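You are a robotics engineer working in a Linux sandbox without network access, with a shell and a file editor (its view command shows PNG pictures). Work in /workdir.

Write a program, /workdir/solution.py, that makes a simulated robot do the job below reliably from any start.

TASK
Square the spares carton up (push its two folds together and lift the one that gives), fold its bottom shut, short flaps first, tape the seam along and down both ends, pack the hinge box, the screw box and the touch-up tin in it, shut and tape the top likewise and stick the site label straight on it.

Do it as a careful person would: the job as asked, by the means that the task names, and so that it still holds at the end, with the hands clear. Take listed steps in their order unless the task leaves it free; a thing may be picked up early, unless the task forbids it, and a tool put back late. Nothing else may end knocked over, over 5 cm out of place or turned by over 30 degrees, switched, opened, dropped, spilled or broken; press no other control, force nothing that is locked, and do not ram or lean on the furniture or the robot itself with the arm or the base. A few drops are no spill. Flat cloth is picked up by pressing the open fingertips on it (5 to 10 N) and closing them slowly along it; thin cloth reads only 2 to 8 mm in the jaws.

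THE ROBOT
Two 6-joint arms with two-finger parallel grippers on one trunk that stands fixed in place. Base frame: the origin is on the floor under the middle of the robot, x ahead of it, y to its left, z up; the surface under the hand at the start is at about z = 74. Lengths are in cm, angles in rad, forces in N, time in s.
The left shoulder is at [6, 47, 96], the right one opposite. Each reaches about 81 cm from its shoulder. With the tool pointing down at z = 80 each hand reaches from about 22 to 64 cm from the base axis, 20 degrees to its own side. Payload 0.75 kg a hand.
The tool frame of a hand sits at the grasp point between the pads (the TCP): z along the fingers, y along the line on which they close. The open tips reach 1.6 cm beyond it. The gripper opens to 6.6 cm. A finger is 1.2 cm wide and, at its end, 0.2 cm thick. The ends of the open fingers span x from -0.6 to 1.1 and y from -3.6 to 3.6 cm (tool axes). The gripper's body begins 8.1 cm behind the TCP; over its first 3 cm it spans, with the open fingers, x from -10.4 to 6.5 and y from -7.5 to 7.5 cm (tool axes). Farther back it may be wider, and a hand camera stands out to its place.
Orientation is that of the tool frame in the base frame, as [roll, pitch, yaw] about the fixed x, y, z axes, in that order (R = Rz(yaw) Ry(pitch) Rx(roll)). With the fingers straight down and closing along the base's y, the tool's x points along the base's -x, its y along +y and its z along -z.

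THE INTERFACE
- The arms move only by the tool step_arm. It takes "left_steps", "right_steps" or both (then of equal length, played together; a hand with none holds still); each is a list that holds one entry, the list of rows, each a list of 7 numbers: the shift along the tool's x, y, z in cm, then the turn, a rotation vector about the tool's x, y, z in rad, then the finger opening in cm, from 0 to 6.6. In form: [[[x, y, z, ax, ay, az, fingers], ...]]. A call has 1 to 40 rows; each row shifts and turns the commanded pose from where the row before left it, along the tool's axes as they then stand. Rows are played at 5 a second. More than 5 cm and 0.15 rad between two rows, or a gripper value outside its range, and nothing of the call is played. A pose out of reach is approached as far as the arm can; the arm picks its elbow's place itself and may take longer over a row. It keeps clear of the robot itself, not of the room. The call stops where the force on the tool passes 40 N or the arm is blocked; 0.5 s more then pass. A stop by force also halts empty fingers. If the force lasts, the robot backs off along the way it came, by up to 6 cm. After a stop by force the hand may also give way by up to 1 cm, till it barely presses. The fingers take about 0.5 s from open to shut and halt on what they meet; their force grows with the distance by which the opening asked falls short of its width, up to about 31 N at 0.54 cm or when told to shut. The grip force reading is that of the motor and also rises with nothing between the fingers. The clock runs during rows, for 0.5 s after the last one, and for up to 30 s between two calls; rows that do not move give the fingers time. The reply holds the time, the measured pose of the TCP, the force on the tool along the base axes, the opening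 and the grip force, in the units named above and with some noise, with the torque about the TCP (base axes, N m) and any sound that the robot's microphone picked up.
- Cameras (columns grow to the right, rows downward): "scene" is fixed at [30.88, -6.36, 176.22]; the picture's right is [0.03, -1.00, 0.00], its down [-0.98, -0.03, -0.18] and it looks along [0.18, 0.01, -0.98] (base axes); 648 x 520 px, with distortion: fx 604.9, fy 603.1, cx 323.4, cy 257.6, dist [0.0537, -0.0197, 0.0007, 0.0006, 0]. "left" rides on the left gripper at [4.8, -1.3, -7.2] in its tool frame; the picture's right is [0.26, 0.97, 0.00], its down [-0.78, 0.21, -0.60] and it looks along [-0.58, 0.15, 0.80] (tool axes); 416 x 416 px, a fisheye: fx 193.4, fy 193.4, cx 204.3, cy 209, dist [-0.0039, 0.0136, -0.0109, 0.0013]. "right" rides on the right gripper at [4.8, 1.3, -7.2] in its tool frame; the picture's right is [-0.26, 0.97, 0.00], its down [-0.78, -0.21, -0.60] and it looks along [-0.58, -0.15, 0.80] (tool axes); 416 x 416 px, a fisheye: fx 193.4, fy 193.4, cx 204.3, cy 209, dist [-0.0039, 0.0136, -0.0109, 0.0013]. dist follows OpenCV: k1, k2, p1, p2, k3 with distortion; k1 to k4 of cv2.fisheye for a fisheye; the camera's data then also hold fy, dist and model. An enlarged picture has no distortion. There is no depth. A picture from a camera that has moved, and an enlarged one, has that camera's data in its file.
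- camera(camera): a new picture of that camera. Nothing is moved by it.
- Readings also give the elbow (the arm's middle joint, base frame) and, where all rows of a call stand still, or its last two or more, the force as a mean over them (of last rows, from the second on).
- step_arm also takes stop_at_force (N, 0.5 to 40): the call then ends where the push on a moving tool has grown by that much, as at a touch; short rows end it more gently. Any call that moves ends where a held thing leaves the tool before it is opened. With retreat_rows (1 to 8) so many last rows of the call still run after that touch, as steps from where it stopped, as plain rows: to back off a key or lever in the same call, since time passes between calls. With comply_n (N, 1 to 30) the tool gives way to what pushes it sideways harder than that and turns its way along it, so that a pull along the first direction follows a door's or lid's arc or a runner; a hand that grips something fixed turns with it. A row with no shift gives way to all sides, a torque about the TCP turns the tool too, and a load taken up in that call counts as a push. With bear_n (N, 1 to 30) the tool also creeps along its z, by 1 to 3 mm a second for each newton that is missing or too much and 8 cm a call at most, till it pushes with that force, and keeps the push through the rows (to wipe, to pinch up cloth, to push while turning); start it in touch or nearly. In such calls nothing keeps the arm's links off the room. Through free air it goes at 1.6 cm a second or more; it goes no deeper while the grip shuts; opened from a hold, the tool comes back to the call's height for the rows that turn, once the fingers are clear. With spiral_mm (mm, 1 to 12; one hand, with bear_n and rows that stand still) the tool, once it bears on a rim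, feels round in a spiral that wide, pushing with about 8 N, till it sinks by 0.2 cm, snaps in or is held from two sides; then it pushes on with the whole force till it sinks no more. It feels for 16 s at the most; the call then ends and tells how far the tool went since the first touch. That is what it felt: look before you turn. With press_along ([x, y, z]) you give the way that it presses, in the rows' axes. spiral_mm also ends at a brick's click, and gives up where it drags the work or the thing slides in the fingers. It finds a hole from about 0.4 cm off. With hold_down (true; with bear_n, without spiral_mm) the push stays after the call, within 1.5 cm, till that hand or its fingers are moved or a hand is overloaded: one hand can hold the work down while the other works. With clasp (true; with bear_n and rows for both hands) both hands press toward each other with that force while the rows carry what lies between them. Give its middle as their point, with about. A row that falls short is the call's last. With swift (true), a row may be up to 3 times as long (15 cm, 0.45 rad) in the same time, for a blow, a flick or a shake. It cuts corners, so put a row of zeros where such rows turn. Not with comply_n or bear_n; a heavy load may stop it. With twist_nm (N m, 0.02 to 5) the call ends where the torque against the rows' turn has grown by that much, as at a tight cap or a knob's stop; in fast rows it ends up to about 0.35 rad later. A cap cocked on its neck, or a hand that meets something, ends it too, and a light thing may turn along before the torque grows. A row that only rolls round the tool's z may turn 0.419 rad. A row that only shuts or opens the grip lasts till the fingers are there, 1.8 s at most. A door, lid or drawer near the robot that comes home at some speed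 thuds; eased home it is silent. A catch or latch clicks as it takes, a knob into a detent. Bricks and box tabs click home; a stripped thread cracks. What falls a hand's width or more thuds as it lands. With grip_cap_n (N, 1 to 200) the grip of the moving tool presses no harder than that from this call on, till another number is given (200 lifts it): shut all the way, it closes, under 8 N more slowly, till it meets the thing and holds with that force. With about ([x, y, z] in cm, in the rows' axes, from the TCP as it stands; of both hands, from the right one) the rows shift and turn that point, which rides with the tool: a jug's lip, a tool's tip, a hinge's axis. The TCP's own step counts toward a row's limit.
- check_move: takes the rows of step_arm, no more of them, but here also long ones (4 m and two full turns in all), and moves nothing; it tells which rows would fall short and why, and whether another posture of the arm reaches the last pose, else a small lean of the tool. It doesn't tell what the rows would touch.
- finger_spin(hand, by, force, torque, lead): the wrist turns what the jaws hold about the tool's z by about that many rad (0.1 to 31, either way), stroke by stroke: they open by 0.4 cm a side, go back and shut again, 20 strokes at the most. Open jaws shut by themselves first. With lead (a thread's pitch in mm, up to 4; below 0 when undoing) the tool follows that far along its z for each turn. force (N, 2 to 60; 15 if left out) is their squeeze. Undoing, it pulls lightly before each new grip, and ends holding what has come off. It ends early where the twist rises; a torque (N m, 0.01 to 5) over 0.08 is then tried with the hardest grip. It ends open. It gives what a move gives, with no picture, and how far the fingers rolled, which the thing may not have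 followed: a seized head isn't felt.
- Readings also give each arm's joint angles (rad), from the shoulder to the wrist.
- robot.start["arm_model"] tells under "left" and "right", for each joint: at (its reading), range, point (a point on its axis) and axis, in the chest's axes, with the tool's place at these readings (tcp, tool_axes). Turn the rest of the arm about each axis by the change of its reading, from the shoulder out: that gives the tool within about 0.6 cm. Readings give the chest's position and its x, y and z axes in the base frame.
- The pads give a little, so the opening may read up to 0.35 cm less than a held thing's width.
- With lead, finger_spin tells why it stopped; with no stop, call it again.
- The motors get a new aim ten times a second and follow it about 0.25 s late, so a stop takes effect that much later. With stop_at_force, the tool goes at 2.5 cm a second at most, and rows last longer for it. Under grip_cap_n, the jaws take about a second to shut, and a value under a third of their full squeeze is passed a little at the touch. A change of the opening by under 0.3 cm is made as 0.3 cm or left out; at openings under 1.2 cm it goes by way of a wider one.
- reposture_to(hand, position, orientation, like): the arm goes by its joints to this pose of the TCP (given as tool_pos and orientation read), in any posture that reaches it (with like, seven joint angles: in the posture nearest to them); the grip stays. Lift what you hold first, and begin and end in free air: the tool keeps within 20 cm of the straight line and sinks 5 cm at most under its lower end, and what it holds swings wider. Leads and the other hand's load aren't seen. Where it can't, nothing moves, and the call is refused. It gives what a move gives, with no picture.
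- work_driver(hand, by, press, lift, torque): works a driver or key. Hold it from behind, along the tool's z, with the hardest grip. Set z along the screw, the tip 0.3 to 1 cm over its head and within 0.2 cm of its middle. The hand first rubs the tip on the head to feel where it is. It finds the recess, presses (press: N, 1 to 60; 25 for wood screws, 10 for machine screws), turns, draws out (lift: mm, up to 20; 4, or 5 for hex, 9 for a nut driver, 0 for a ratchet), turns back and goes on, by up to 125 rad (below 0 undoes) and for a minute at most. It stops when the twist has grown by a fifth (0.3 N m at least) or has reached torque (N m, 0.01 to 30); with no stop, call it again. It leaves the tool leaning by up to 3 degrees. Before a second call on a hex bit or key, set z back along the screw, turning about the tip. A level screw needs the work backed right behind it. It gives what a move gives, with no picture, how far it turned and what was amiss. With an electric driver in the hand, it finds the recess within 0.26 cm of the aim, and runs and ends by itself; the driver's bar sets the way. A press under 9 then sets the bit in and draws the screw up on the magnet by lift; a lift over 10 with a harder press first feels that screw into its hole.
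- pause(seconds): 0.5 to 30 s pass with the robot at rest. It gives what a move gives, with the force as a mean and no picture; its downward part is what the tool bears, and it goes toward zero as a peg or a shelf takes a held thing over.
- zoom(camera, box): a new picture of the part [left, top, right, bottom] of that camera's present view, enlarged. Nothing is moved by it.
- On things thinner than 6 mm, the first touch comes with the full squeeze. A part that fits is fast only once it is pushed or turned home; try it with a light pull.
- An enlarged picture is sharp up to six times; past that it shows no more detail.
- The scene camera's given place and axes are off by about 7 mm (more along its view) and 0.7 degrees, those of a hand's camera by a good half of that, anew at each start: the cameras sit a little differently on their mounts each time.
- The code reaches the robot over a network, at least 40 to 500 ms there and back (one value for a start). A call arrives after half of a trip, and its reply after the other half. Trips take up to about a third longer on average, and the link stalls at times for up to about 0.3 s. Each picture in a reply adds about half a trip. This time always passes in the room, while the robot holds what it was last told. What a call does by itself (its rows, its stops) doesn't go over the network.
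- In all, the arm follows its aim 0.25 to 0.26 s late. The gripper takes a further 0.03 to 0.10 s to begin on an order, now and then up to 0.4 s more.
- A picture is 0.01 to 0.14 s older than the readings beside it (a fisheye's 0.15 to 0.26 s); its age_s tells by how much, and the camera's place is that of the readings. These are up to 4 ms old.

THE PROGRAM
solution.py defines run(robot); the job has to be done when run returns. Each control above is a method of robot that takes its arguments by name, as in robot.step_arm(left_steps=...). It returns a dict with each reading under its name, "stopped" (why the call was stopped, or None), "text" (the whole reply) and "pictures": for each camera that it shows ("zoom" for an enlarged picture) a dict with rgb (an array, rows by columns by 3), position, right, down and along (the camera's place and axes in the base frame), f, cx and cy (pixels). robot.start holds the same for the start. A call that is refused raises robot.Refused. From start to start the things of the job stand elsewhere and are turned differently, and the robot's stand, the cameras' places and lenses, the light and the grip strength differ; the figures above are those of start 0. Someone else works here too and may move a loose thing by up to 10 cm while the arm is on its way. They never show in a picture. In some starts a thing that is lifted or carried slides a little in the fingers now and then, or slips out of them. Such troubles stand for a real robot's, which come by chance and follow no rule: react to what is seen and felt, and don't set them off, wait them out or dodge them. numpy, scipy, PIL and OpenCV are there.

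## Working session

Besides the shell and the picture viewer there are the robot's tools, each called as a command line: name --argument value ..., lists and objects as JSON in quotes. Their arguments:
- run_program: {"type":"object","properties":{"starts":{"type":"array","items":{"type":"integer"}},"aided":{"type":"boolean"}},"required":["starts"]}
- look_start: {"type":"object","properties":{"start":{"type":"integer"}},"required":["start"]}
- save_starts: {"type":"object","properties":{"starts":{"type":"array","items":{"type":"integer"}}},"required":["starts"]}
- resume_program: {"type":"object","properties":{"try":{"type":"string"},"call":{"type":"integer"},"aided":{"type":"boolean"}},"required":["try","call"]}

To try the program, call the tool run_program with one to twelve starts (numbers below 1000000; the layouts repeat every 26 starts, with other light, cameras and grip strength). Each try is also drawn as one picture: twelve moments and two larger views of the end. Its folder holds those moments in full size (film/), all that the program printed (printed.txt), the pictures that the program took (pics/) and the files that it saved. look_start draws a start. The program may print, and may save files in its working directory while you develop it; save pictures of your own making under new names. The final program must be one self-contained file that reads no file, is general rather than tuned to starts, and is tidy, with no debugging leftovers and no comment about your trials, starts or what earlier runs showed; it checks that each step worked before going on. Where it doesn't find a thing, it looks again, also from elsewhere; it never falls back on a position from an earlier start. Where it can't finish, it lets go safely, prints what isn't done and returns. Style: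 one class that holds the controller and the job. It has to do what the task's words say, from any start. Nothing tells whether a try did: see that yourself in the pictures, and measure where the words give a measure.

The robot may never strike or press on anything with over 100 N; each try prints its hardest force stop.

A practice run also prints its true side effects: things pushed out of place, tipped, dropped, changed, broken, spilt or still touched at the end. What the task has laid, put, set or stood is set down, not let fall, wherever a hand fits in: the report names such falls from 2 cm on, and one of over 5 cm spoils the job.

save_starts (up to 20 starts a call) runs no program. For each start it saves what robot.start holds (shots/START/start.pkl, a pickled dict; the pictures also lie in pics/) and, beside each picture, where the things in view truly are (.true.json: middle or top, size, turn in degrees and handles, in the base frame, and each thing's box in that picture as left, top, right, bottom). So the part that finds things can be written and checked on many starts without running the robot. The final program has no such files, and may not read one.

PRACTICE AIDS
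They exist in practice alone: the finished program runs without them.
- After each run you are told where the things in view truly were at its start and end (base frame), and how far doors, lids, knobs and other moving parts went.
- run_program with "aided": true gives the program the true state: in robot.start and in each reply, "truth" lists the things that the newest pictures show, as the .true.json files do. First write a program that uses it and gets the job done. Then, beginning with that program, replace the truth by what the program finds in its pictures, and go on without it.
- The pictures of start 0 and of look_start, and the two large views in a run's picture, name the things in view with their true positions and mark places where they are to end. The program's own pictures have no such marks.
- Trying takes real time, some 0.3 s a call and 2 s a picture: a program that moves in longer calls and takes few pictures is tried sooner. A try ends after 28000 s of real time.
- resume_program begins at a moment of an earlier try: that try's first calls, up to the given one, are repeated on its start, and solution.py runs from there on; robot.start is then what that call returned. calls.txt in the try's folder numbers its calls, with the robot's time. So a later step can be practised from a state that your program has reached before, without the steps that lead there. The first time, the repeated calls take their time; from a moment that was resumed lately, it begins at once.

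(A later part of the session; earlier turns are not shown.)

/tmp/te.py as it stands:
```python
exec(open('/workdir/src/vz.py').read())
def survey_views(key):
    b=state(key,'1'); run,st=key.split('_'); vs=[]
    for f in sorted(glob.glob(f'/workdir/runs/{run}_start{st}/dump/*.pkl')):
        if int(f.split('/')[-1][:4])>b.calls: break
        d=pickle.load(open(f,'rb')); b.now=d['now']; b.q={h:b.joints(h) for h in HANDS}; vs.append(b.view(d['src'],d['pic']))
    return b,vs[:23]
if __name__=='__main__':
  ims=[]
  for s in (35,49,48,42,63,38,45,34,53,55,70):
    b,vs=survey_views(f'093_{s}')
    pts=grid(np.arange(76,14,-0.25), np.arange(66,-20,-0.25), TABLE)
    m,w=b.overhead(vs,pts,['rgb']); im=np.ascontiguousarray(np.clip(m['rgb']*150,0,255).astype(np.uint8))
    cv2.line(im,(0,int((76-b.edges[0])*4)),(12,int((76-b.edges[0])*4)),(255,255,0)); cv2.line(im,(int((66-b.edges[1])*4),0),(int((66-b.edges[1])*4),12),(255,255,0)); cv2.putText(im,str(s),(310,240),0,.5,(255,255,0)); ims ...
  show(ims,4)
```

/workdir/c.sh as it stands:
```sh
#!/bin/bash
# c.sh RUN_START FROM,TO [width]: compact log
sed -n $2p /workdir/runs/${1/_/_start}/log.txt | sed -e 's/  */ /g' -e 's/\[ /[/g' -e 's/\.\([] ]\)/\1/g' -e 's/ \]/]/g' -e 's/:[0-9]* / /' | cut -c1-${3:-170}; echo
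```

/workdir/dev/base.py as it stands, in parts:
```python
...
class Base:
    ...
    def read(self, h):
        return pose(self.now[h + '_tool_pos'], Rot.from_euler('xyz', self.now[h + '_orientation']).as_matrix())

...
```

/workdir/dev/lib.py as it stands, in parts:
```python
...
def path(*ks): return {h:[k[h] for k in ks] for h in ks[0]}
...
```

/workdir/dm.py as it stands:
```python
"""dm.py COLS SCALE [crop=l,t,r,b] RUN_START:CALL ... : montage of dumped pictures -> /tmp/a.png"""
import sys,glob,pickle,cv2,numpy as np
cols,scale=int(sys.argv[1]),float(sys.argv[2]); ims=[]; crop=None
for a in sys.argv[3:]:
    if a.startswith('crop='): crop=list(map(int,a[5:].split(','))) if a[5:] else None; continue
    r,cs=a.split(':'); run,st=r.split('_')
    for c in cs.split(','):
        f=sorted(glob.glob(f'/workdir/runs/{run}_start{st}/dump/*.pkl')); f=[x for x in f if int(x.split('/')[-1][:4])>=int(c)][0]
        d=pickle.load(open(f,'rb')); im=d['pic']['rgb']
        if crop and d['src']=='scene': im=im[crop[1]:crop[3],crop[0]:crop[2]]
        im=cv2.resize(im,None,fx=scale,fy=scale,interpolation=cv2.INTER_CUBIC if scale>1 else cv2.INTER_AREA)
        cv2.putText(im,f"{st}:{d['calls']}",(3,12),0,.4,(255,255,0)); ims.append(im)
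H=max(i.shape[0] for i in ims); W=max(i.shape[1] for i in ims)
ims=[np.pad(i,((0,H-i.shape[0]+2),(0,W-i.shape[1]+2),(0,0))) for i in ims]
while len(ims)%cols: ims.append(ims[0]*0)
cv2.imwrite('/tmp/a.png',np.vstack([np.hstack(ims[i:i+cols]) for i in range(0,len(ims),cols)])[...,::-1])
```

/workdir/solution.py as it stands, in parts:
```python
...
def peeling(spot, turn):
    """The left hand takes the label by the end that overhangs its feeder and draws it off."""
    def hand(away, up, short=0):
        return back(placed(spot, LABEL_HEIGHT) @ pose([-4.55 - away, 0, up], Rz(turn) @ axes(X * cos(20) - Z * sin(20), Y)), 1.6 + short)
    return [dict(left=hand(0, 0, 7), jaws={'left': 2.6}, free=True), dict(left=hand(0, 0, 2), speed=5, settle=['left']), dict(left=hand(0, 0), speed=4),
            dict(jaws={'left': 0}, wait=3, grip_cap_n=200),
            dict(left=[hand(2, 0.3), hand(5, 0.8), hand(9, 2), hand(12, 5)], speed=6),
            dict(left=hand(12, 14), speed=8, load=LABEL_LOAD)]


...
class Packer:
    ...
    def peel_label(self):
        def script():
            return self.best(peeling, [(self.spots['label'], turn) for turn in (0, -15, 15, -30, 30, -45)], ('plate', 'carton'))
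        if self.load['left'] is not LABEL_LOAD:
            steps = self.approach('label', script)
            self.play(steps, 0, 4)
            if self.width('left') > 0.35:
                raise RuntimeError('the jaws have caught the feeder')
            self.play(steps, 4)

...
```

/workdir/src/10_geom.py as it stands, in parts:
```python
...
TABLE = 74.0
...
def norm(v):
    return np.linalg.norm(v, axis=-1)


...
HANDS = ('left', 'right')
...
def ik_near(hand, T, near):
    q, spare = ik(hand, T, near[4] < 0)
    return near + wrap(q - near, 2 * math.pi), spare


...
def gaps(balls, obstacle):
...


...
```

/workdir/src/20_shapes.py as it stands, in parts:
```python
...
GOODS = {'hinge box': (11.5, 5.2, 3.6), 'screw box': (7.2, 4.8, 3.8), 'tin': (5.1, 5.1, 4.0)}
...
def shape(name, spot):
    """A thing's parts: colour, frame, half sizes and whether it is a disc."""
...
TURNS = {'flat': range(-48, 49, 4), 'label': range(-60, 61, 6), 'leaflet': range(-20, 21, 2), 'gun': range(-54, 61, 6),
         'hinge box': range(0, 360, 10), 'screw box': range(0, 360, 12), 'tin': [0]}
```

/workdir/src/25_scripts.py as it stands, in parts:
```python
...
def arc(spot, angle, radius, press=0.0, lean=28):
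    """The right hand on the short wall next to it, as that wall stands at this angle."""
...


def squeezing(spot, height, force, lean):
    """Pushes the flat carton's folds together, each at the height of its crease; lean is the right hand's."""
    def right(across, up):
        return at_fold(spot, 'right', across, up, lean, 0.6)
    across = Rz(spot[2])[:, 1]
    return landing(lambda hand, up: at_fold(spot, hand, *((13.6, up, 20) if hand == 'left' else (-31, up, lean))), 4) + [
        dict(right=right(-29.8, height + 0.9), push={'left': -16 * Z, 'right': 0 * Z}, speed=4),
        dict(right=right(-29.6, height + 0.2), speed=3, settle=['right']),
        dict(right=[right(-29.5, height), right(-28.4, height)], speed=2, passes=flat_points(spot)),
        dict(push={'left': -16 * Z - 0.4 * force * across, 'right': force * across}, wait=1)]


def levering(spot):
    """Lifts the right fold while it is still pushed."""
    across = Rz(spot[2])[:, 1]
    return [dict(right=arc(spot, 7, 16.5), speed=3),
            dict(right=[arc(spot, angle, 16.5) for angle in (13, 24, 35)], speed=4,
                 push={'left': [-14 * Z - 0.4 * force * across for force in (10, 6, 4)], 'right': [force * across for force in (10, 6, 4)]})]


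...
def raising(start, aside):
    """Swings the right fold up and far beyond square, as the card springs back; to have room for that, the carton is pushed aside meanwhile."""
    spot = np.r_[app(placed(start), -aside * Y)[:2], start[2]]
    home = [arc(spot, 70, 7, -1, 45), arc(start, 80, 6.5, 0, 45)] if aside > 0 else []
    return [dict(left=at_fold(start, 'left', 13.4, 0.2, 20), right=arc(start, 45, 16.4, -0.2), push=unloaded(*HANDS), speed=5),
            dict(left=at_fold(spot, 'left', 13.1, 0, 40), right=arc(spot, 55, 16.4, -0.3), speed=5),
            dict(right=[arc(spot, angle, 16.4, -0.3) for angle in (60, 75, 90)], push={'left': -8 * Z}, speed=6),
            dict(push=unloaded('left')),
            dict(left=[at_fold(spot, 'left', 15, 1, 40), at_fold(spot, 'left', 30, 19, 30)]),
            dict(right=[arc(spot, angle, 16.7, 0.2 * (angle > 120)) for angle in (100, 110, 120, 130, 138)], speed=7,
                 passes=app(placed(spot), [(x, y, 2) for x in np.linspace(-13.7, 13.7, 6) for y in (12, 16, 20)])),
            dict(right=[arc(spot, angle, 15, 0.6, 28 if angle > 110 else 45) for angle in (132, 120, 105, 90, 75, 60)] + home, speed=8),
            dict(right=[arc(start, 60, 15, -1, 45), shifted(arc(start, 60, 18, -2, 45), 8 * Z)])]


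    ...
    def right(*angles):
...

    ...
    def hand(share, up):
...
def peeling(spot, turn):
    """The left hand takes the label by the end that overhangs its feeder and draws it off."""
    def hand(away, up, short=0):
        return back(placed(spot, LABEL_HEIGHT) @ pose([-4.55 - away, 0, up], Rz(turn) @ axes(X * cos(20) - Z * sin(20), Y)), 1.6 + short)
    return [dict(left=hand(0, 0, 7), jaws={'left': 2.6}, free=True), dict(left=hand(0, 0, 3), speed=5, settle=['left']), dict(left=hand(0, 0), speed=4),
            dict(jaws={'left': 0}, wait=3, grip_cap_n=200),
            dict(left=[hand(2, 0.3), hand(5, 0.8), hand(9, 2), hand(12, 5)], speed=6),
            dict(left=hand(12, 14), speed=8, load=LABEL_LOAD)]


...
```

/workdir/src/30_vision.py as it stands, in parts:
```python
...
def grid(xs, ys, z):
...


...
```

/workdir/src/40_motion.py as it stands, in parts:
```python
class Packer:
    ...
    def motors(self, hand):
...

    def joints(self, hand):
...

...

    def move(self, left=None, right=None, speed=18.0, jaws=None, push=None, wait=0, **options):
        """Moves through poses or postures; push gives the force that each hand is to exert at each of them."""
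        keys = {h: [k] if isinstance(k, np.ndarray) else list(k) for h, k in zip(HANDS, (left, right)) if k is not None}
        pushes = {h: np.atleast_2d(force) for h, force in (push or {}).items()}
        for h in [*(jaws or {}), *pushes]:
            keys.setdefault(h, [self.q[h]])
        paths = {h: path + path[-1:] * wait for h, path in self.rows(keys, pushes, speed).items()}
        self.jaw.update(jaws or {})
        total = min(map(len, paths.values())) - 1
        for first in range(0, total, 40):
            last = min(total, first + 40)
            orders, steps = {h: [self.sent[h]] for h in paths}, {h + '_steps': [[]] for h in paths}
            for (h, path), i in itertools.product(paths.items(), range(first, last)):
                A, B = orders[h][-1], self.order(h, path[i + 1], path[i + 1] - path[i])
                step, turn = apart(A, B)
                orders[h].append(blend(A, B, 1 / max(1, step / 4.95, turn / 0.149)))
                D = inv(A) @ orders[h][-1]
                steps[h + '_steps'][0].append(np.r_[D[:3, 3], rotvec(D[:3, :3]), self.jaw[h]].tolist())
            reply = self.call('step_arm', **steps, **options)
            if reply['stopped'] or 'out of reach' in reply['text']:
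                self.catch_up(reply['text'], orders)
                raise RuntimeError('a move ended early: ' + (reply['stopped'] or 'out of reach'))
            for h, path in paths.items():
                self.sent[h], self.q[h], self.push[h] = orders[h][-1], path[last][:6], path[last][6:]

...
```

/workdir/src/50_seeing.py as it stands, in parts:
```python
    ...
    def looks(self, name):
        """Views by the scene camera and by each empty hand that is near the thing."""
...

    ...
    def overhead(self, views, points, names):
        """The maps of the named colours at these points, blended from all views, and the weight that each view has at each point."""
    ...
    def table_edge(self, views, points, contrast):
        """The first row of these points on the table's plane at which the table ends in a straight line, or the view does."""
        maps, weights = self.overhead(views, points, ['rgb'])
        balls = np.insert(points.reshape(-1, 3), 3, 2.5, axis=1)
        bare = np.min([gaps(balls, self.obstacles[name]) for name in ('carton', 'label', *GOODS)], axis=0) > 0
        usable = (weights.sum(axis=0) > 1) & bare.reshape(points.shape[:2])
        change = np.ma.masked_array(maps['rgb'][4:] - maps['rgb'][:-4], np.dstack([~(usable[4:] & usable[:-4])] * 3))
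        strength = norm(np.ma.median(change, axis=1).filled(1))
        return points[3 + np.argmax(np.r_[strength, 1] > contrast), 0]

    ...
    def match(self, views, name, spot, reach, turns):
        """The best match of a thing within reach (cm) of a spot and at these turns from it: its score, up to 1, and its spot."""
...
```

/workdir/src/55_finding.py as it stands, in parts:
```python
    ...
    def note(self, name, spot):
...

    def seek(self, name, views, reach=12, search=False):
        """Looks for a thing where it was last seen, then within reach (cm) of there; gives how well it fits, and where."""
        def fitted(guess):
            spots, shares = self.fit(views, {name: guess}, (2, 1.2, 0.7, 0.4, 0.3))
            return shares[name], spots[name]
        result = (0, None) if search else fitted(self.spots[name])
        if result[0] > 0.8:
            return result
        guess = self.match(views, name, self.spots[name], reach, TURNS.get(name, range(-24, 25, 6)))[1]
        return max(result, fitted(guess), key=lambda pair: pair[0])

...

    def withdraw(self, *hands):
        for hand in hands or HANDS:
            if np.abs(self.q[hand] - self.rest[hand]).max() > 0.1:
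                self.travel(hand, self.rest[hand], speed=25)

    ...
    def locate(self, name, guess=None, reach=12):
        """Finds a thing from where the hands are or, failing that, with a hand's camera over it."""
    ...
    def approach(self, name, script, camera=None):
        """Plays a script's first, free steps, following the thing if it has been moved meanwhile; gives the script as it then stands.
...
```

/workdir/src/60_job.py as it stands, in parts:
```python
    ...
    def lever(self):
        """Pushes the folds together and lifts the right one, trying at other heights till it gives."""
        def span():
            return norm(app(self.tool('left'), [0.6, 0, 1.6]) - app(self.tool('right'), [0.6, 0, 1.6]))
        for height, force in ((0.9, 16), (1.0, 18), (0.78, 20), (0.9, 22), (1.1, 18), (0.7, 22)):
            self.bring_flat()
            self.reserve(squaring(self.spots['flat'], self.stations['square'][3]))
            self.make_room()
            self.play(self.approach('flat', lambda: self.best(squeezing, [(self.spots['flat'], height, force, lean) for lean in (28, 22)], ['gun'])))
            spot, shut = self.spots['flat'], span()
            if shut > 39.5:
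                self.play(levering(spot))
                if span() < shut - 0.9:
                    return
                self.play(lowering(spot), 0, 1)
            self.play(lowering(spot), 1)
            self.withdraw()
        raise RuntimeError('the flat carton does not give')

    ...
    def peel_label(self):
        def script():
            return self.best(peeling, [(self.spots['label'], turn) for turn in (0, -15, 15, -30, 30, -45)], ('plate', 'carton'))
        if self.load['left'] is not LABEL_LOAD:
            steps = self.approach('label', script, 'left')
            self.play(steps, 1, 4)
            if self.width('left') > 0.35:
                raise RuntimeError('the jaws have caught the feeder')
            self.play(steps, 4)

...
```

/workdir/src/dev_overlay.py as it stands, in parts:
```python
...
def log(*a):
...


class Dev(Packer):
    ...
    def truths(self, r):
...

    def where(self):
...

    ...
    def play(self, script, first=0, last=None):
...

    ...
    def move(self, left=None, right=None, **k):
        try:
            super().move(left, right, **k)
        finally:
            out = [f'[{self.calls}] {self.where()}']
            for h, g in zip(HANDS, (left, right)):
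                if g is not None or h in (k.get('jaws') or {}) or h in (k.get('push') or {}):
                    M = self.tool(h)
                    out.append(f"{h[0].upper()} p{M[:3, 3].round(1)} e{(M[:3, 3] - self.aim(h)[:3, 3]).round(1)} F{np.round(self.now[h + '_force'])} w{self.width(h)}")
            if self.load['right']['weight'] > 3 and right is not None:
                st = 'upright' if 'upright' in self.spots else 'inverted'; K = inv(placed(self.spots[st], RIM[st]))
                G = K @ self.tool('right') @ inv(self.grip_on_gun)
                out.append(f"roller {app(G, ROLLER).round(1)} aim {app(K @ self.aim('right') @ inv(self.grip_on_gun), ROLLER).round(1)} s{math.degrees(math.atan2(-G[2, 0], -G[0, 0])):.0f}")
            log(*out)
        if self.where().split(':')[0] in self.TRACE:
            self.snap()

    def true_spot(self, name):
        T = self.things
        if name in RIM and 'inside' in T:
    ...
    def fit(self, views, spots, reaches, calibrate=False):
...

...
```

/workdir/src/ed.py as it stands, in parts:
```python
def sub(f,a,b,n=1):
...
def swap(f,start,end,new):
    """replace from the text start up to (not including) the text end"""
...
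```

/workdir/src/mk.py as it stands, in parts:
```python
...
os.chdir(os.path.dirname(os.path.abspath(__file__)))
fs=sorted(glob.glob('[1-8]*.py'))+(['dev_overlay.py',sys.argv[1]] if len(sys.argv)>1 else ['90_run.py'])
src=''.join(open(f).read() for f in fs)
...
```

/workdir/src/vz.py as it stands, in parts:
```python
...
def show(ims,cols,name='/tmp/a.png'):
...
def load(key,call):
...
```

```bash
cd /workdir/src; cat > /tmp/e1.py <<'E'
from ed import *
sub('25_scripts.py', "dict(left=hand(0, 0, 3), speed=5,", "dict(left=hand(0, 0, 2), speed=5,")
sub('60_job.py', """            steps = self.approach('label', script, 'left')
            self.play(steps, 1, 4)""", """            steps = self.approach('label', script)
            self.play(steps, 0, 4)""")
sub('40_motion.py', '''wait=0, **options):
        """Moves through poses or postures; push gives the force that each hand is to exert at each of them."""''',
'''wait=0, steady=False, **options):
        """Moves through poses or postures; push gives the force that each hand is to exert at each of them.

        A steady move does not help the joints over their friction where they turn back, as that makes the hand hop.
        """''')
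sub('40_motion.py', "path[i + 1], path[i + 1] - path[i])", "path[i + 1], (path[i + 1] - path[i]) * (not steady))")
sub('25_scripts.py', "right(-28.4, height)], speed=2,", "right(-28.4, height)], speed=2, steady=True,")
sub('25_scripts.py', "dict(right=arc(spot, 7, 16.5), speed=3)", "dict(right=arc(spot, 8, 16.5), speed=1, steady=True)")
sub('25_scripts.py', "[arc(spot, angle, 16.4, -0.3) for angle in (60, 75, 90)]", "[arc(spot, angle, 18 - angle / 37, -0.3) for angle in (60, 75, 90)]")
sub('25_scripts.py', "arc(spot, angle, 16.7, 0.2 * (angle > 120))", "arc(spot, angle, 13.6 + angle / 45, 0.2 * (angle > 120))")
sub('60_job.py', "((0.9, 16), (1.0, 18), (0.78, 20), (0.9, 22), (1.1, 18), (0.7, 22))", "((0.95, 21), (0.85, 23), (1.05, 23), (0.95, 25), (0.75, 23), (1.15, 21))")
sub('60_job.py', """            if shut > 39.5:
                self.play(levering(spot))
""", """            if shut > 39.5:
                self.play(levering(spot), 0, 1)
            if span() > 39.3:
                self.play(levering(spot), 1)
""")
swap('55_finding.py', "    def seek(", "    def withdraw(", '''    def seek(self, name, spot, views, reach=12, search=False):
        """Looks for a thing at a spot, then within reach (cm) of there; gives how well it fits, and where."""
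        def fitted(guess):
            spots, shares = self.fit(views, {name: guess}, (2, 1.2, 0.7, 0.4, 0.3))
            return shares[name], spots[name]
        result = (0, None) if search else fitted(spot)
        if result[0] > 0.8:
            return result
        return max(result, fitted(self.match(views, name, spot, reach, TURNS.get(name, range(-24, 25, 6)))[1]), key=lambda pair: pair[0])

    def find(self, name, views, reach=12, search=False):
        share, spot = self.seek(name, self.spots[name], views, reach, search)
        if share > 0.4:
            self.note(name, spot)
        return share > 0.4

    def identify(self):
        """Finds the carton, and with that in which of its possible states it is."""
        views, guesses = self.looks(self.state), [(state, self.spots[state]) for state in self.possible or [self.state]]
        guesses += [(state, np.r_[spot[:3], corner]) for state, spot in guesses if state == 'lying' for corner in (20, 45)]
        share, spot, state = max(((*self.seek(*guess, views), guess[0]) for guess in guesses), key=lambda fit: fit[0])
        if share > 0.5:
            self.note(state, spot)
        else:
            self.locate(state)
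        self.possible = ()
        return state

''')
sub('dev_overlay.py', """            log(*out)
""", """            log(*out)
            with open('fric.txt', 'a') as f:
                for h, g in zip(HANDS, (left, right)):
                    if g is not None:
                        m = self.motors(h); print(h[0], self.where().split(':')[0], self.calls, round(norm(self.push[h]), 1), self.load[h]['weight'], k.get('speed', 18), *m.round(3), *self.trail[h].round(2), *(1000 * (m - ik_near(h, self.sent[h], m)[0])).round(1), file=f)
""")
E
PYTHONPATH=. python3 /tmp/e1.py; grep -n "seek" *.py | grep -v "^55"
cat > /tmp/t1.py <<'E'
exec(open('/tmp/te.py').read().split("if __name")[0])
for s in (35,49,48,42,63,38,45,34,53,55,70):
    b,vs=survey_views(f'093_{s}')
    front = b.table_edge(vs, grid(np.arange(39, 19, -0.25), np.arange(-60, 30, 0.5), TABLE), 0.07)[0]
    left = b.table_edge(vs, grid(np.arange(front + 2, 72, 0.5), np.arange(24, 50, 0.25), TABLE).swapaxes(0, 1), 0.2)[1]
    print(s,front,left,end='; ')
print()
for key,c,sp in (('093_38',109,(44.1,-15.5,3.8)),('093_45',159,(45,-12.6,11.6))):
    b,v1,d=load(key,c); b,v2,d=load(key,c+1)
    for n,g in (('flat',sp),('lying',(*sp,20)),('lying',(*sp,45)),('lying',(*sp,76))): print(n,g,b.seek(n,np.array(g),[v1,v2]))
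E
python3 /tmp/t1.py
```

```text
dry.py:22:        def seek(s,n,*a,**k): return (1 if n==s.state else 0), s.spots[n]
35 23.5 49.75; 49 25.5 30.5; 48 22.25 49.75; 42 36.5 45.25; 63 26.0 40.0; 38 35.0 39.25; 45 21.0 39.75; 34 25.25 49.75; 53 26.0 49.75; 55 26.25 49.75; 70 25.75 49.75; 
flat (44.1, -15.5, 3.8) (np.float64(0.5247524752475248), array([ 45.58, -13.8 ,   2.72]))
lying (44.1, -15.5, 3.8, 20) (np.float64(0.918918918918919), array([ 45.13, -14.06,   1.73,  18.04]))
lying (44.1, -15.5, 3.8, 45) (np.float64(0.9178082191780822), array([ 45.13, -14.04,   1.75,  18.41]))
lying (44.1, -15.5, 3.8, 76) (np.float64(0.26490066225165565), array([ 45.14, -14.5 ,   1.67,  71.23]))
flat (45, -12.6, 11.6) (np.float64(0.9894736842105263), array([ 47.14, -20.97,  12.  ]))
lying (45, -12.6, 11.6, 20) (np.float64(0.9506172839506173), array([ 47.01, -21.06,  12.16,   2.29]))
lying (45, -12.6, 11.6, 45) (np.float64(0.5797101449275363), array([ 47.03, -21.38,  12.04,  37.43]))
lying (45, -12.6, 11.6, 76) (np.float64(0.24285714285714285), array([ 45.63, -21.94,  12.07,  71.4 ]))
```

```bash
cd /workdir/src; cat > /tmp/t1.py <<'E'
exec(open('/tmp/te.py').read().split("if __name")[0])
def prof(self,views,points,names):
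        maps, weights = self.overhead(views, points, ['rgb'])
        balls = np.insert(points.reshape(-1, 3), 3, 2.5, axis=1)
        bare = np.min([gaps(balls, self.obstacles[name]) for name in names], axis=0) > 0
        usable = (weights.sum(axis=0) > 1) & bare.reshape(points.shape[:2])
        change = np.ma.masked_array(maps['rgb'][4:] - maps['rgb'][:-4], np.dstack([~(usable[4:] & usable[:-4])] * 3))
        return norm(np.ma.median(change, axis=1).filled(1)), np.clip(maps['rgb']*150*(.4+.6*usable[...,None]),0,255)
ims=[]
for s in (35,49,48,42,63,38,45,34,53,55,70):
    b,vs=survey_views(f'093_{s}')
    p,im=prof(b,vs, grid(np.arange(39, 16, -0.25), np.arange(-60, 30, 0.25), TABLE),('carton','label','gun',*GOODS)); ims.append(im[:,::-1])
    print(s,''.join(str(min(9,int(x*50))) for x in p))
show(ims,3)
E
python3 /tmp/t1.py
```

```text
35 0000000000000000000000000000000000000000000110000000000111344444467753369999410000011389
49 0000000000000000000000000000000000000000000000000023499999410000000000000000000000111223
48 0000000000000000000000000000000000000000000000000000000000123333356543599998310025675321
42 1110000001111111111000000000000000000000000000000000011222333333344433356541000004999999
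63 0000000000000000000000000000000000000000000000001499998200001111000011121100000199995211
38 0000000000000599999421000000000000000000000000000000010000000000022210000000000011100027
45 0000000000000000000000000000000000000000000000000000000011222221111223999996454212224343
34 0000000000000000000000000000000000000000000000000000499999300011122221000000000000012799
53 0000000000000000000000000000000000000000000000000499999200000000000000000000000129999931
55 0000000110000000221000000000000000000000000000014999999961111111122333211000002454465575
70 0000000000000000000000000000000000000000000000000299999300000011110000000000000002999842
```

View /tmp/a.png

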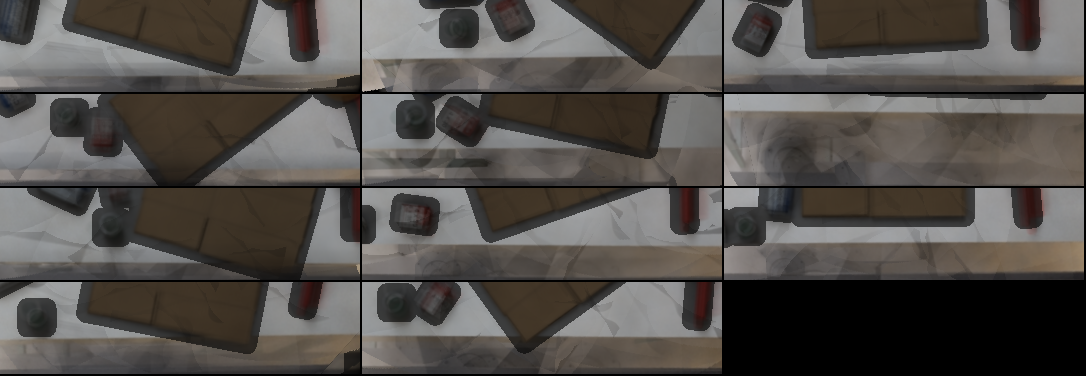

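```bash
cd /workdir/src; sed -i "s/for name in ('carton', 'label', \*GOODS)\], axis=0) > 0/for name in ('carton', 'label', 'gun', *GOODS)], axis=0) > 0/" 50_seeing.py; sed -i "s/TABLE), 0.07)\[0\]/TABLE), 0.09)[0]/" 55_finding.py; cd ..; ./c.sh 093_42 276,297 190; ./c.sh 093_70 186,198 190; ./c.sh 093_42 476,515 190
```

```text
[313] fold_longs L p[35.1 0.8 99.1] e[0.4 -0 0] F[-1 5 2] w0.26
[314] fold_longs R p[40.4 -9.6 94.7] e[0.1 -0 0] F[1 1 2] w3.46
[315] fold_longs R p[40.4 -9.5 94.8] e[0.1 0.1 0.2] F[-0 -0 10] w5.82
[316] fold_longs R p[40.5 -9.9 90.4] e[0.2 -0.3 -0.5] F[2 -2 -1] w5.98
[317] fold_longs L p[33.6 -2.1 98.3] e[0.3 0.1 0.2] F[-2 6 7] w0.29
[318] fold_longs L p[33.5 -2.3 98.2] e[0.3 0 0.2] F[-1 4 4] w0.29 R p[40.3 -9.7 90.3] e[0 -0.2 -0.7] F[1 2 2] w2.98
[319] fold_longs R p[39 -12.8 105.5] e[0.1 -0.1 0.1] F[1 2 -2] w3.01
[320] fold_longs R p[34.8 -24.5 101.7] e[0.2 -0.1 0.2] F[1 0 1] w0.0
[321] fold_longs L p[32.5 -4.7 95.1] e[0.3 -0.1 0.2] F[-1 4 5] w0.29
[322] fold_longs L p[33.3 -2.8 97.8] e[0.4 0.1 0.2] F[1 -8 1] w0.26
[323] fold_longs L p[33.3 -2.7 97.7] e[0.4 0.1 0.1] F[1 -6 -2] w2.98
[324] fold_longs L p[27.5 -2 99.9] e[0.2 -0 0.3] F[2 -7 -2] w2.98
 find inverted share [0.85] [39.5 -11 154.9 88.4 86.4 87.7 0.4 30.2] true [38.8 -11 155 87.7 81.9 88.5 -0.5 31.6]
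[328] fold_longs L p[43.5 -0.8 99.8] e[0.3 0.1 -0.2] F[-5 6 -1] w0.0
[329] fold_longs R p[34.6 -23.2 99] e[-0.1 0.2 -0.3] F[1 0 3] w0.0
[330] fold_longs L p[43.7 -6.9 98.7] e[3.4 1.4 4.2] F[-1 12 22] w0.0 R p[36.4 -21.3 99.7] e[0.2 -1 -0.3] F[-8 -10 -0] w0.0
[331] fold_longs L p[43.5 -6.7 97.6] e[3.3 1.6 3] F[7 2 32] w0.0
 NOTE 332 stopped in row 5 (left hand) the force on the tool passed its limit at 59 N (the readings are from after the stop); the commanded pose is now the measured one
[332] fold_longs L p[42.7 -6.7 94.7] e[0 0 0] F[1 -1 4] w0.06 R p[37 -19.4 99.6] e[0 0 0] F[4 2 -1] w0.0
TROUBLE a move ended early stopped in row 5 (left hand): the force on the tool passed its limit at 59 N (the readings are from after the stop); the commanded pose is now the measured one [('
 T bbf=89 fbf=4 lbf=90 rbf=90 ftf=-1 ltf=0 rtf=0 bw=92 lw=88 rw=88 | spares [37.1, -18.8, 87.6] y-27.0 t90 | inside [41.1, -11.1, 92.1] y-27.0 tNone
[334] let_go L p[42.8 -6.9 94.7] e[0.1 -0.1 0.1] F[1 -0 4] w0.03 R p[36.9 -19.5 99.5] e[-0.1 -0.1 -0.1] F[-0 1 1] w0.0

[208] fold_longs L p[32.7 -3.2 97.8] e[0.1 0.1 0.1] F[1 -9 -1] w0.28
[209] fold_longs L p[32.8 -3.1 97.8] e[0.2 0.1 0.2] F[1 -8 -2] w2.97
[210] fold_longs L p[27 -2.6 99.8] e[0.1 -0.1 0.2] F[1 -8 -2] w2.97
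 find inverted share [0.8] [39.2 -11.1 155.6 87.3 85.3 86.8 -1.8 31.9] true [38.4 -10.8 156 87.7 81.9 88.5 -0.3 31.5]
[214] fold_longs L p[43 -0.9 100] e[0.2 0.1 0] F[-5 6 -0] w0.0
[215] fold_longs R p[34.6 -23.5 99.3] e[-0 0 0] F[1 0 3] w0.0
[216] fold_longs L p[43.5 -6.8 98.7] e[3.5 1.6 4.1] F[-2 14 22] w0.0 R p[36.3 -21.3 99.6] e[0.3 -0.8 -0.4] F[-9 -13 -0] w0.0
[217] fold_longs L p[43.9 -6.1 97] e[3.9 2.3 2.4] F[4 8 32] w0.0
 NOTE 218 stopped in row 4 (left hand) the force on the tool passed its limit at 42 N (the readings are from after the stop); the commanded pose is now the measured one
[218] fold_longs L p[44.1 -6 96.5] e[0 0 0] F[-0 2 2] w0.0 R p[37.3 -20.6 99.1] e[0 0 0] F[5 2 0] w0.0
TROUBLE a move ended early stopped in row 4 (left hand): the force on the tool passed its limit at 42 N (the readings are from after the stop); the commanded pose is now the measured one [('
 T bbf=52 fbf=5 lbf=86 rbf=89 ftf=0 ltf=-0 rtf=-0 bw=92 lw=88 rw=88 | spares [37.4, -19.7, 87.6] y-26.0 t90 | inside [41.2, -11.9, 92.1] y-26.0 tNone
[220] let_go L p[44.2 -6 96.5] e[0.1 -0 0] F[2 -2 3] w0.0 R p[37.1 -20.7 98.7] e[-0.2 -0.1 -0.4] F[4 0 2] w0.0

 T bbf=90 fbf=90 lbf=90 rbf=90 ftf=1 lw=88 rw=88 | spares [36.8, -19.1, 87.6] y-25.0 t90 | inside [40.5, -11.2, 92.1] y-25.0 tNone
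== 7 call 495 t 1055
[496] peek L p[21.6 1.1 98.3] e[-0.1 -0.1 -0.5] F[-2 7 -3] w6.59
[498] peek L p[31.3 42.2 111.1] e[0 0 -0.1] F[4 -2 2] w6.59
[499] peek R p[60.7 -23.7 97.5] e[-0.1 0.1 -0.3] F[-7 -4 -1] w6.59
[501] peek R p[30.9 -42.3 111.3] e[-0.3 0.1 -0] F[4 1 2] w6.59
#### 7 turn_over t=1075 cpu=68 mem=219
[502] turn_over L p[43.2 2.8 87.9] e[0.5 0.1 -0.1] F[-4 4 2] w5.5
[503] turn_over R p[39.2 -25.3 87.6] e[0.1 -0.1 -0.1] F[2 -0 2] w5.5
 find inverted share [0.9] [41.3 -11 155.2 88.1 90 90 90 90] true [40.5 -11.2 155 87.7 90 90 90.2 90.3]
[507] turn_over L p[38.2 1 88.2] e[0.2 0.4 0.1] F[5 -5 -2] w5.5 R p[44.6 -21.1 87.8] e[0.3 -0.2 0.1] F[-5 -1 0] w5.5
[508] turn_over L p[38.7 3.9 88.3] e[0.4 0.3 0.2] F[5 -6 -2] w5.5 R p[44.2 -24.1 88.1] e[0.1 -0.2 0.4] F[5 1 -4] w5.5
[509] review L p[31.1 42.8 110.6] e[-0.2 0.6 -0.6] F[4 -2 3] w5.5
[510] review R p[31.2 -42.5 111.2] e[-0.1 -0.1 -0.1] F[1 -0 -3] w5.5
 find inverted share [0.8] [42.7 -10.3 174.7 89 90 90 90 90] true [41.8 -10.4 175 87.7 90 90 90.2 90.3]
[513] turn_over L p[44.3 2.7 87.2] e[0.2 -0 0.8] F[-13 10 12] w5.5
[514] turn_over R p[42.5 -38.2 123.2] e[0.2 -0.1 0] F[2 3 3] w5.5
[516] turn_over R p[41.3 -23.1 85.8] e[-0.1 0.2 -0.6] F[-2 -2 3] w5.5
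 find inverted share [0.84] [42.7 -10.3 174.9 88.7 90 90 90 90] true [41.8 -10.4 175 87.7 90 90 90.2 90.3]
 NOTE 520 stopped in row 3 (left hand) the force on the tool passed its limit at 45 N (the readings are from after the stop); the commanded pose is now the measured one
[520] transform L p[44.6 2.4 87.5] e[0 0 0] F[-2 1 4] w5.5 R p[41.5 -22.8 85.7] e[0 0 0] F[2 1 -1] w5.5
TROUBLE a move ended early stopped in row 3 (left hand): the force on the tool passed its limit at 45 N (the readings are from after the stop); the commanded pose is now the measured one [('
 T bbf=90 fbf=90 lbf=90 rbf=90 btf=1 ftf=1 rtf=0 bw=92 lw=88 rw=88 | spares [41.0, -19.0, 87.6] y-5.0 t90 | inside [41.8, -10.4, 92.1] y-5.0 tNone
[522] let_go L p[44.6 2.4 87.5] e[-0 -0 0] F[-6 6 6] w5.5 R p[41.5 -22.8 85.7] e[0 0 0] F[-3 -1 3] w5.5
[523] let_go L p[44.5 2.4 87.5] e[-0 -0 0] F[-3 3 4] w6.5 R p[41.5 -22.8 85.7] e[0 0 0] F[-4 -1 1] w6.5
[524] let_go L p[45.1 5.6 91.2] e[0 0.2 0.5] F[7 -4 -4] w6.5
[525] let_go L p[30.8 42.7 110.8] e[-0.5 0.5 -0.4] F[3 -1 3] w6.5
[526] let_go R p[40.9 -25.8 89.4] e[-0.2 -0.1 0.4] F[4 -0 -5] w6.5
[527] let_go R p[38.7 -31.9 132.4] e[-0.5 -0.5 -0] F[1 -0 -2] w6.5
[529] let_go R p[31.2 -42.3 110.8] e[0 0 -0.5] F[-2 -1 -2] w6.5
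 identify upright [('inverted', np.float64(0.8)), ('inverted', np.float64(0.79)), ('upright', np.float64(0.82))] [42.7 -9.5 174.7 87.7 1.7 1.1 -3.5 5.6] true [41.8 -10.4 175 87.7 0.1 0 0.9 0
 T bbf=90 fbf=90 lbf=90 rbf=90 ftf=1 lw=88 | spares [41.0, -19.0, 87.6] y-5.0 t90 | inside [41.8, -10.4, 92.1] y-5.0 tNone
== 8 call 531 t 1144
#### 8 pack_hinge t=1144 cpu=71 mem=219
[532] carry L p[36 -0.5 95.5] e[-0.1 -0.4 -0.3] F[-4 8 -1] w4.0
[533] carry R p[46.9 -18.5 96.8] e[-0 0.1 -0] F[-9 -5 -1] w4.0
 find upright share [0.85] [42.8 -10.1 173.8 88.5 -0.3 3.1 -1.6 1.6] true [41.8 -10.4 175 87.7 0.1 0 0.9 0.8]
 NOTE 537 stopped in row 4 (right hand) the force on the tool passed its limit at 43 N (the readings are from after the stop); the commanded pose is now the measured one
[537] carry L p[38.6 -1.7 94.6] e[0 0 0] F[1 -3 2] w3.94 R p[47.1 -19.4 94.5] e[0 0 0] F[-4 -3 -1] w4.0
TROUBLE a move ended early stopped in row 4 (right hand): the force on the tool passed its limit at 43 N (the readings are from after the stop); the commanded pose is now the measured one [(
```

```bash
cd /workdir; cat > cl.py <<'E'
import re,glob,sys
for d in sorted(sum([glob.glob(f'runs/{r}_start*') for r in sys.argv[1:]],[])):
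    L=[re.sub(r' +',' ',l).replace('[ ','[').replace('. ',' ').replace('.]',']') for l in open(d+'/log.txt') if not l.startswith('  tight')]
    for i,l in enumerate(L[:-4]):
        if re.match(r' find (inv|upr)',l) and 'fold_longs' in L[i+1] and 'w0.0' in L[i+1] and 'w0.0' in L[i+2]:
            g=lambda l,h='L':(re.search(h+r' p\[.*?\] (e\[.*?\] F\[.*?\]) w([\d.]+)',l) or [0,'',''])
            print(d[5:].replace('start',''),l.split()[1][:3],'est',l.split('[')[2].split(']')[0].split()[2:][::5],'true',' '.join(l.split('true [')[1].split()[3:]),'| 71:',g(L[i-4])[1],g(L[i-4])[2],'| close:',g(L[i+3])[1],'R',g(L[i+3],'R')[1],'| R90',g(L[i+5],'R')[1])
E
python3 cl.py 088 092 093 | cut -c1-230
```

```text
088_26 upr est ['145.7', '29.7'] true 91 87.1 83.9 -0 32.6] | 71: e[0.3 0.1 -0 ] F[-2 7 6] 0.25 | close: e[1 0.6 1 ] F[3 0 6] R e[0.1 -0 0.1] F[-5 -5 0] | R90 e[-0 -0.3 0 ] F[-11 -11 21]
092_63 inv est ['155.5', '33.7'] true 90.1 85.7 85.2 -0.1 31.9] | 71: e[0.2 -0.5 0.4] F[1 3 3] 0.29 | close: e[0.8 0.3 0.5] F[-0 4 8] R e[-0.1 -0.3 -0.3] F[-4 -7 -0] | R90 e[-0.2 -0.4 0 ] F[-2 -7 23]
092_69 inv est ['146.5', '33.8'] true 91 87.2 84 -1.4 33 ] | 71: e[0.1 -0.4 0.1] F[-2 3 4] 0.24 | close: e[0.8 0.4 0.9] F[1 3 6] R e[0.3 0.3 0.1] F[-6 -5 -2] | R90 e[0.1 0.1 0 ] F[-1 -3 21]
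092_69 upr est ['146.3', '34.1'] true 88.1 82.8 88.3 -0.2 33.3] | 71: e[0.2 -0.3 0 ] F[-2 5 7] 0.24 | close: e[1.1 0.6 0.6] F[-2 3 8] R e[0.3 -0.4 0.1] F[-4 -5 1] | R90 e[0.3 -0.6 0 ] F[-11 -10 20]
093_34 inv est ['149.7', '33'] true 87.7 82.1 88.6 -0.9 32.4] | 71: e[0.1 -0.3 0.2] F[-1 3 4] 0.28 | close: e[3.5 1.8 3.9] F[-0 13 22] R e[0.2 -0.6 -0.4] F[-10 -11 -0] | R90 e[0 -0.5 0.1] F[-3 -7 23]
093_42 inv est ['154.9', '30.2'] true 87.7 81.9 88.5 -0.5 31.6] | 71: e[0.3 -0.1 0.2] F[-1 4 5] 0.29 | close: e[3.4 1.4 4.2] F[-1 12 22] R e[0.2 -1 -0.3] F[-8 -10 -0] | R90 
093_48 inv est ['146.3', '31.9'] true 88.4 83.1 87.8 -0.2 32.1] | 71: e[-0.2 -0.1 0.2] F[-2 3 4] 0.27 | close: e[1.4 0.3 1.7] F[4 -0 6] R e[-0.1 -0.3 -0.1] F[-5 -6 -0] | R90 e[-0.1 -0.5 0 ] F[-1 -4 21]
093_48 upr est ['145.5', '31.6'] true 87.9 82.2 88.4 0.3 31.9] | 71: e[0.1 -0.1 0.2] F[-2 5 5] 0.27 | close: e[1.2 0.5 1 ] F[2 2 8] R e[0.2 -0.2 0.1] F[-5 -6 2] | R90 e[0.2 -0.3 0.1] F[-12 -13 24]
093_53 inv est ['144.1', '31.9'] true 89 84.2 86.9 -0.9 32.5] | 71: e[-0 0.1 0.3] F[-0 3 4] 0.28 | close: e[1.2 0.5 0.9] F[2 0 8] R e[0 -0 -0] F[-5 -5 -1] | R90 e[-0 -0.4 -0 ] F[-2 -6 21]
093_53 upr est ['145.6', '31.6'] true 88.4 83.1 87.8 0.3 32.3] | 71: e[0.2 -0.2 0.2] F[-1 3 5] 0.26 | close: e[1.5 0.4 0.9] F[2 2 8] R e[-0 -0.1 -0.1] F[-5 -4 1] | R90 e[-0 -0.2 0.1] F[-7 -7 22]
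093_55 inv est ['154.5', '30.9'] true 87.8 82.1 88.5 -0.1 32.2] | 71: e[0 -0.1 0.1] F[-0 5 5] 0.27 | close: e[3.3 1.4 4.2] F[-0 12 22] R e[0.4 -0.9 -0.5] F[-8 -12 -2] | R90 e[0.1 -0.4 0.1] F[-4 -7 24]
093_55 upr est ['149.6', '31.3'] true 87.8 82.1 88.4 0.3 31.9] | 71: e[0 -0.1 0.1] F[-1 4 5] 0.27 | close: e[1.1 0.5 0.6] F[2 2 8] R e[-0 -0.1 -0.3] F[-4 -5 0] | R90 e[-0.1 -0.3 0.1] F[-9 -12 24]
093_63 inv est ['149', '32.7'] true 89.6 84.9 85.9 -0.2 31.9] | 71: e[0.2 -0.4 0.3] F[-1 2 4] 0.28 | close: e[1 0.1 0.9] F[2 2 8] R e[0.2 -0.2 0.2] F[-5 -7 -1] | R90 e[0 -0.3 0.1] F[-3 -3 22]
093_70 inv est ['155.6', '31.9'] true 87.7 81.9 88.5 -0.3 31.5] | 71: e[0.2 -0.1 0.2] F[-0 6 4] 0.32 | close: e[3.5 1.6 4.1] F[-2 14 22] R e[0.3 -0.8 -0.4] F[-9 -13 -0] | R90 
```

```bash
cd /workdir; for s in 34 42 48 53 55 63 70; do echo -n "$s: "; awk '/^#### (5|6|11|12) /{printf "| %s: ", $2; on=1} /^#### (7|13) /{on=0} /== (6|12)t/{on=0} on && /find (inv|upr)/{gsub(/[][]/," "); n=split($0,a,"true"); split(a[2],t," "); m=split(a[1],e," "); printf "%s(%s) ", t[4], e[m-4]}' runs/093_start$s/log.txt; echo; done; python3 dm.py 4 0.95 crop=170,150,500,480 093_42:325,326,333 093_70:219
```

```text
34: | 5: 91.2(91.3) 88.4(88.1) | 6: 88.4(88.8) 87.8(87.7) 87.8(87.6) 87.7(88.) 88.2(90.1) 
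42: | 5: 89.(88.4) 89.5(91.2) 89.5(90.) 87.7(87.6) | 6: 87.7(87.2) 88.(88.1) 88.(87.6) 87.7(88.4) 87.7(88.8) 
48: | 5: 86.6(86.7) 85.(84.9) 85.(84.7) 87.6(87.7) | 6: 87.6(87.) 87.7(87.3) 87.7(88.9) 88.4(88.4) 87.8(88.4) | 11: 87.9(92.2) 87.9(92.) | 12: 87.9(91.8) 87.9(93.1) 87.9(92.8) 87.9(92.1) 87.8(91.5) 
53: | 5: 90.4(90.2) 89.(88.8) | 6: 89.(88.3) 87.5(89.3) 87.5(89.3) 89.(89.2) 88.3(88.8) | 11: 88.4(91.3) 88.4(91.4) | 12: 88.4(90.8) 88.4(93.5) 88.4(94.5) 88.4(91.3) 88.4(91.2) 
55: | 5: 90.2(89.1) 90.1(89.1) 90.1(89.8) 87.9(87.8) | 6: 87.9(87.4) 88.(88.4) 88.(88.7) 87.8(87.5) 87.8(88.4) | 11: 87.8(92.5) 87.8(91.6) | 12: 87.8(91.9) 87.8(93.6) 87.8(94.) 87.8(91.7) 87.8(91.5) 
63: | 5: 90.7(91.) 88.(87.6) | 6: 88.(88.1) 88.5(89.1) 88.5(88.5) 89.6(90.1) 88.9(89.4) 
70: | 5: 88.4(87.9) 88.(88.2) 88.(87.6) 87.6(88.1) | 6: 87.6(88.3) 87.5(87.6) 87.5(87.1) 87.7(87.3) 87.8(87.8) 
```

View /tmp/a.png

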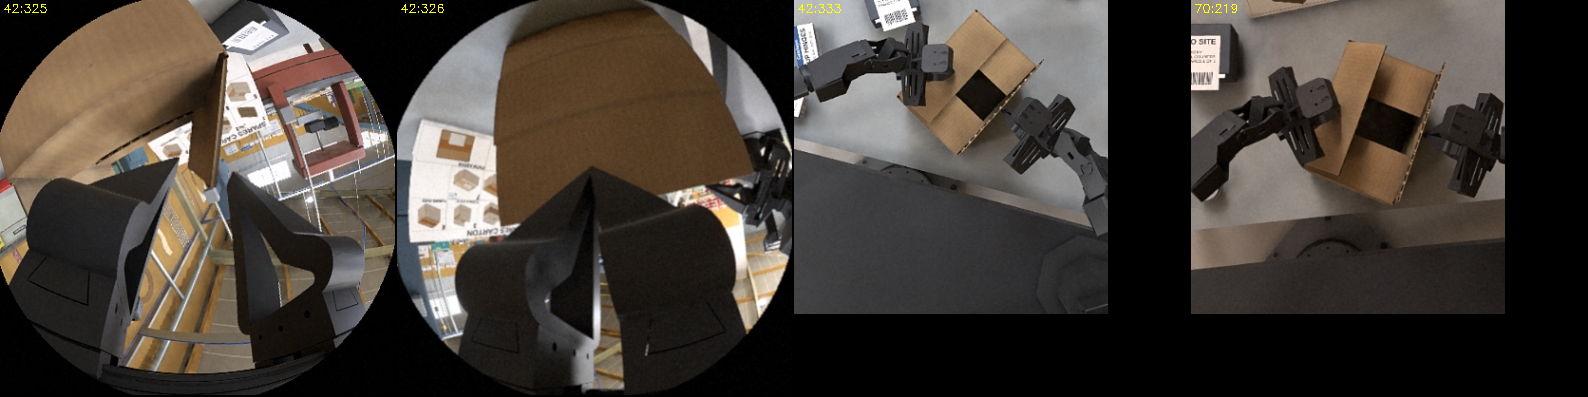

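```bash
cd /workdir/src; cat > /tmp/t1.py <<'E'
exec(open('/workdir/src/pl.py').read())
b=state('093_42','7'); print(b.stations['flip'], b.stations['shut','inverted'], {n:b.spots[n].round(1) for n in (*GOODS,'label')})
b2,v,d=load('093_42',521); B=b2.balls('left',b2.joints('left'),5.5)
for n,o in b.obstacles.items():
    g=gaps(B,o)
    if g.min()<3: print(n,g.min().round(1),g.argmin(),B[g.argmin()])
print(truths(d['things']))
E
python3 /tmp/t1.py; cd ..; python3 dm.py 3 1.1 crop=60,110,460,480 093_42:521,517,530; sed -n '/^def finger_balls/,/^def carried/p' src/10_geom.py; grep -n "^STAND\|^FIXED" -A1 src/*.py | cut -c1-250
```

```text
[ 39.79 -10.04 175.19] [ 39.42 -11.71 155.14] {'hinge box': array([42. , 28.1, 25.9]), 'screw box': array([27.9, 29. , 90.4]), 'tin': array([35.9, 39. ,  0. ]), 'label': array([56.8, 10.2, 32.2])}
carton 2.6 0 [42.63  1.43 89.68  0.6 ]
label 0.6 10 [49.94 11.33 83.71  1.7 ]
{'flat': array([ 41., -19.,  85.]), 'hinge box': array([41.6, 27.8, 26. ]), 'screw box': array([27.6, 28.5, 90. ]), 'tin': array([ 35.4,  38.6, -63. ]), 'gun': array([ 42.1, -55.4,  19. ]), 'label': array([56.3,  9.8, 33. ])}
def finger_balls(jaw):
    """The fingers as balls (x, y, z, radius) in the tool frame."""
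    finger = np.array([(0.2, 0.1, 1.1, 0.6), (0.1, 0.3, 0.2, 0.85), (-0.2, 0.5, -1.0, 1.25), (-0.6, 0.8, -2.7, 1.7), (-1.1, 1.3, -5.4, 2.6)])
    finger[:, 1] += jaw / 2
    return np.vstack([finger, finger * [1, -1, 1, 1]])


def hand_balls(hand, jaw):
    eye = -1.3 * SIDE[hand]
    rail = [(0, y, -9.5, 1.7) for y in (-5.8, -3, 0, 3, 5.8)]
    body = [(-7.4, 0, -11.9, 3.7), (-4, 0, -12.5, 2.2), (4.8, eye, -8.2, 1.8), (3.2, eye, -10.5, 2.0), (0, 0, -13, 3.7), (0, 0, -17, 3.7)]
    return np.vstack([finger_balls(jaw), rail, body])


def carried(T, balls):
src/10_geom.py:234:STAND = {'table': block(pose([60, 0, 64]), [200, 200, 20]), 'plate': block(pose([0, 0, 80.75]), [39, 140, 6.5]),
src/10_geom.py-235-         'mast': block(pose([-14, 0, 110]), [12, 16, 120])}
src/10_geom.py:236:FIXED = ('plate', 'label', 'leaflet', 'gun')  # what the work has to keep clear of
src/10_geom.py-237-NO_LOAD = {'balls': np.zeros((0, 4)), 'point': np.array([0, 0, 1.6]), 'weight': 0.0, 'middle': np.zeros(3), 'dip': 1.1}
```

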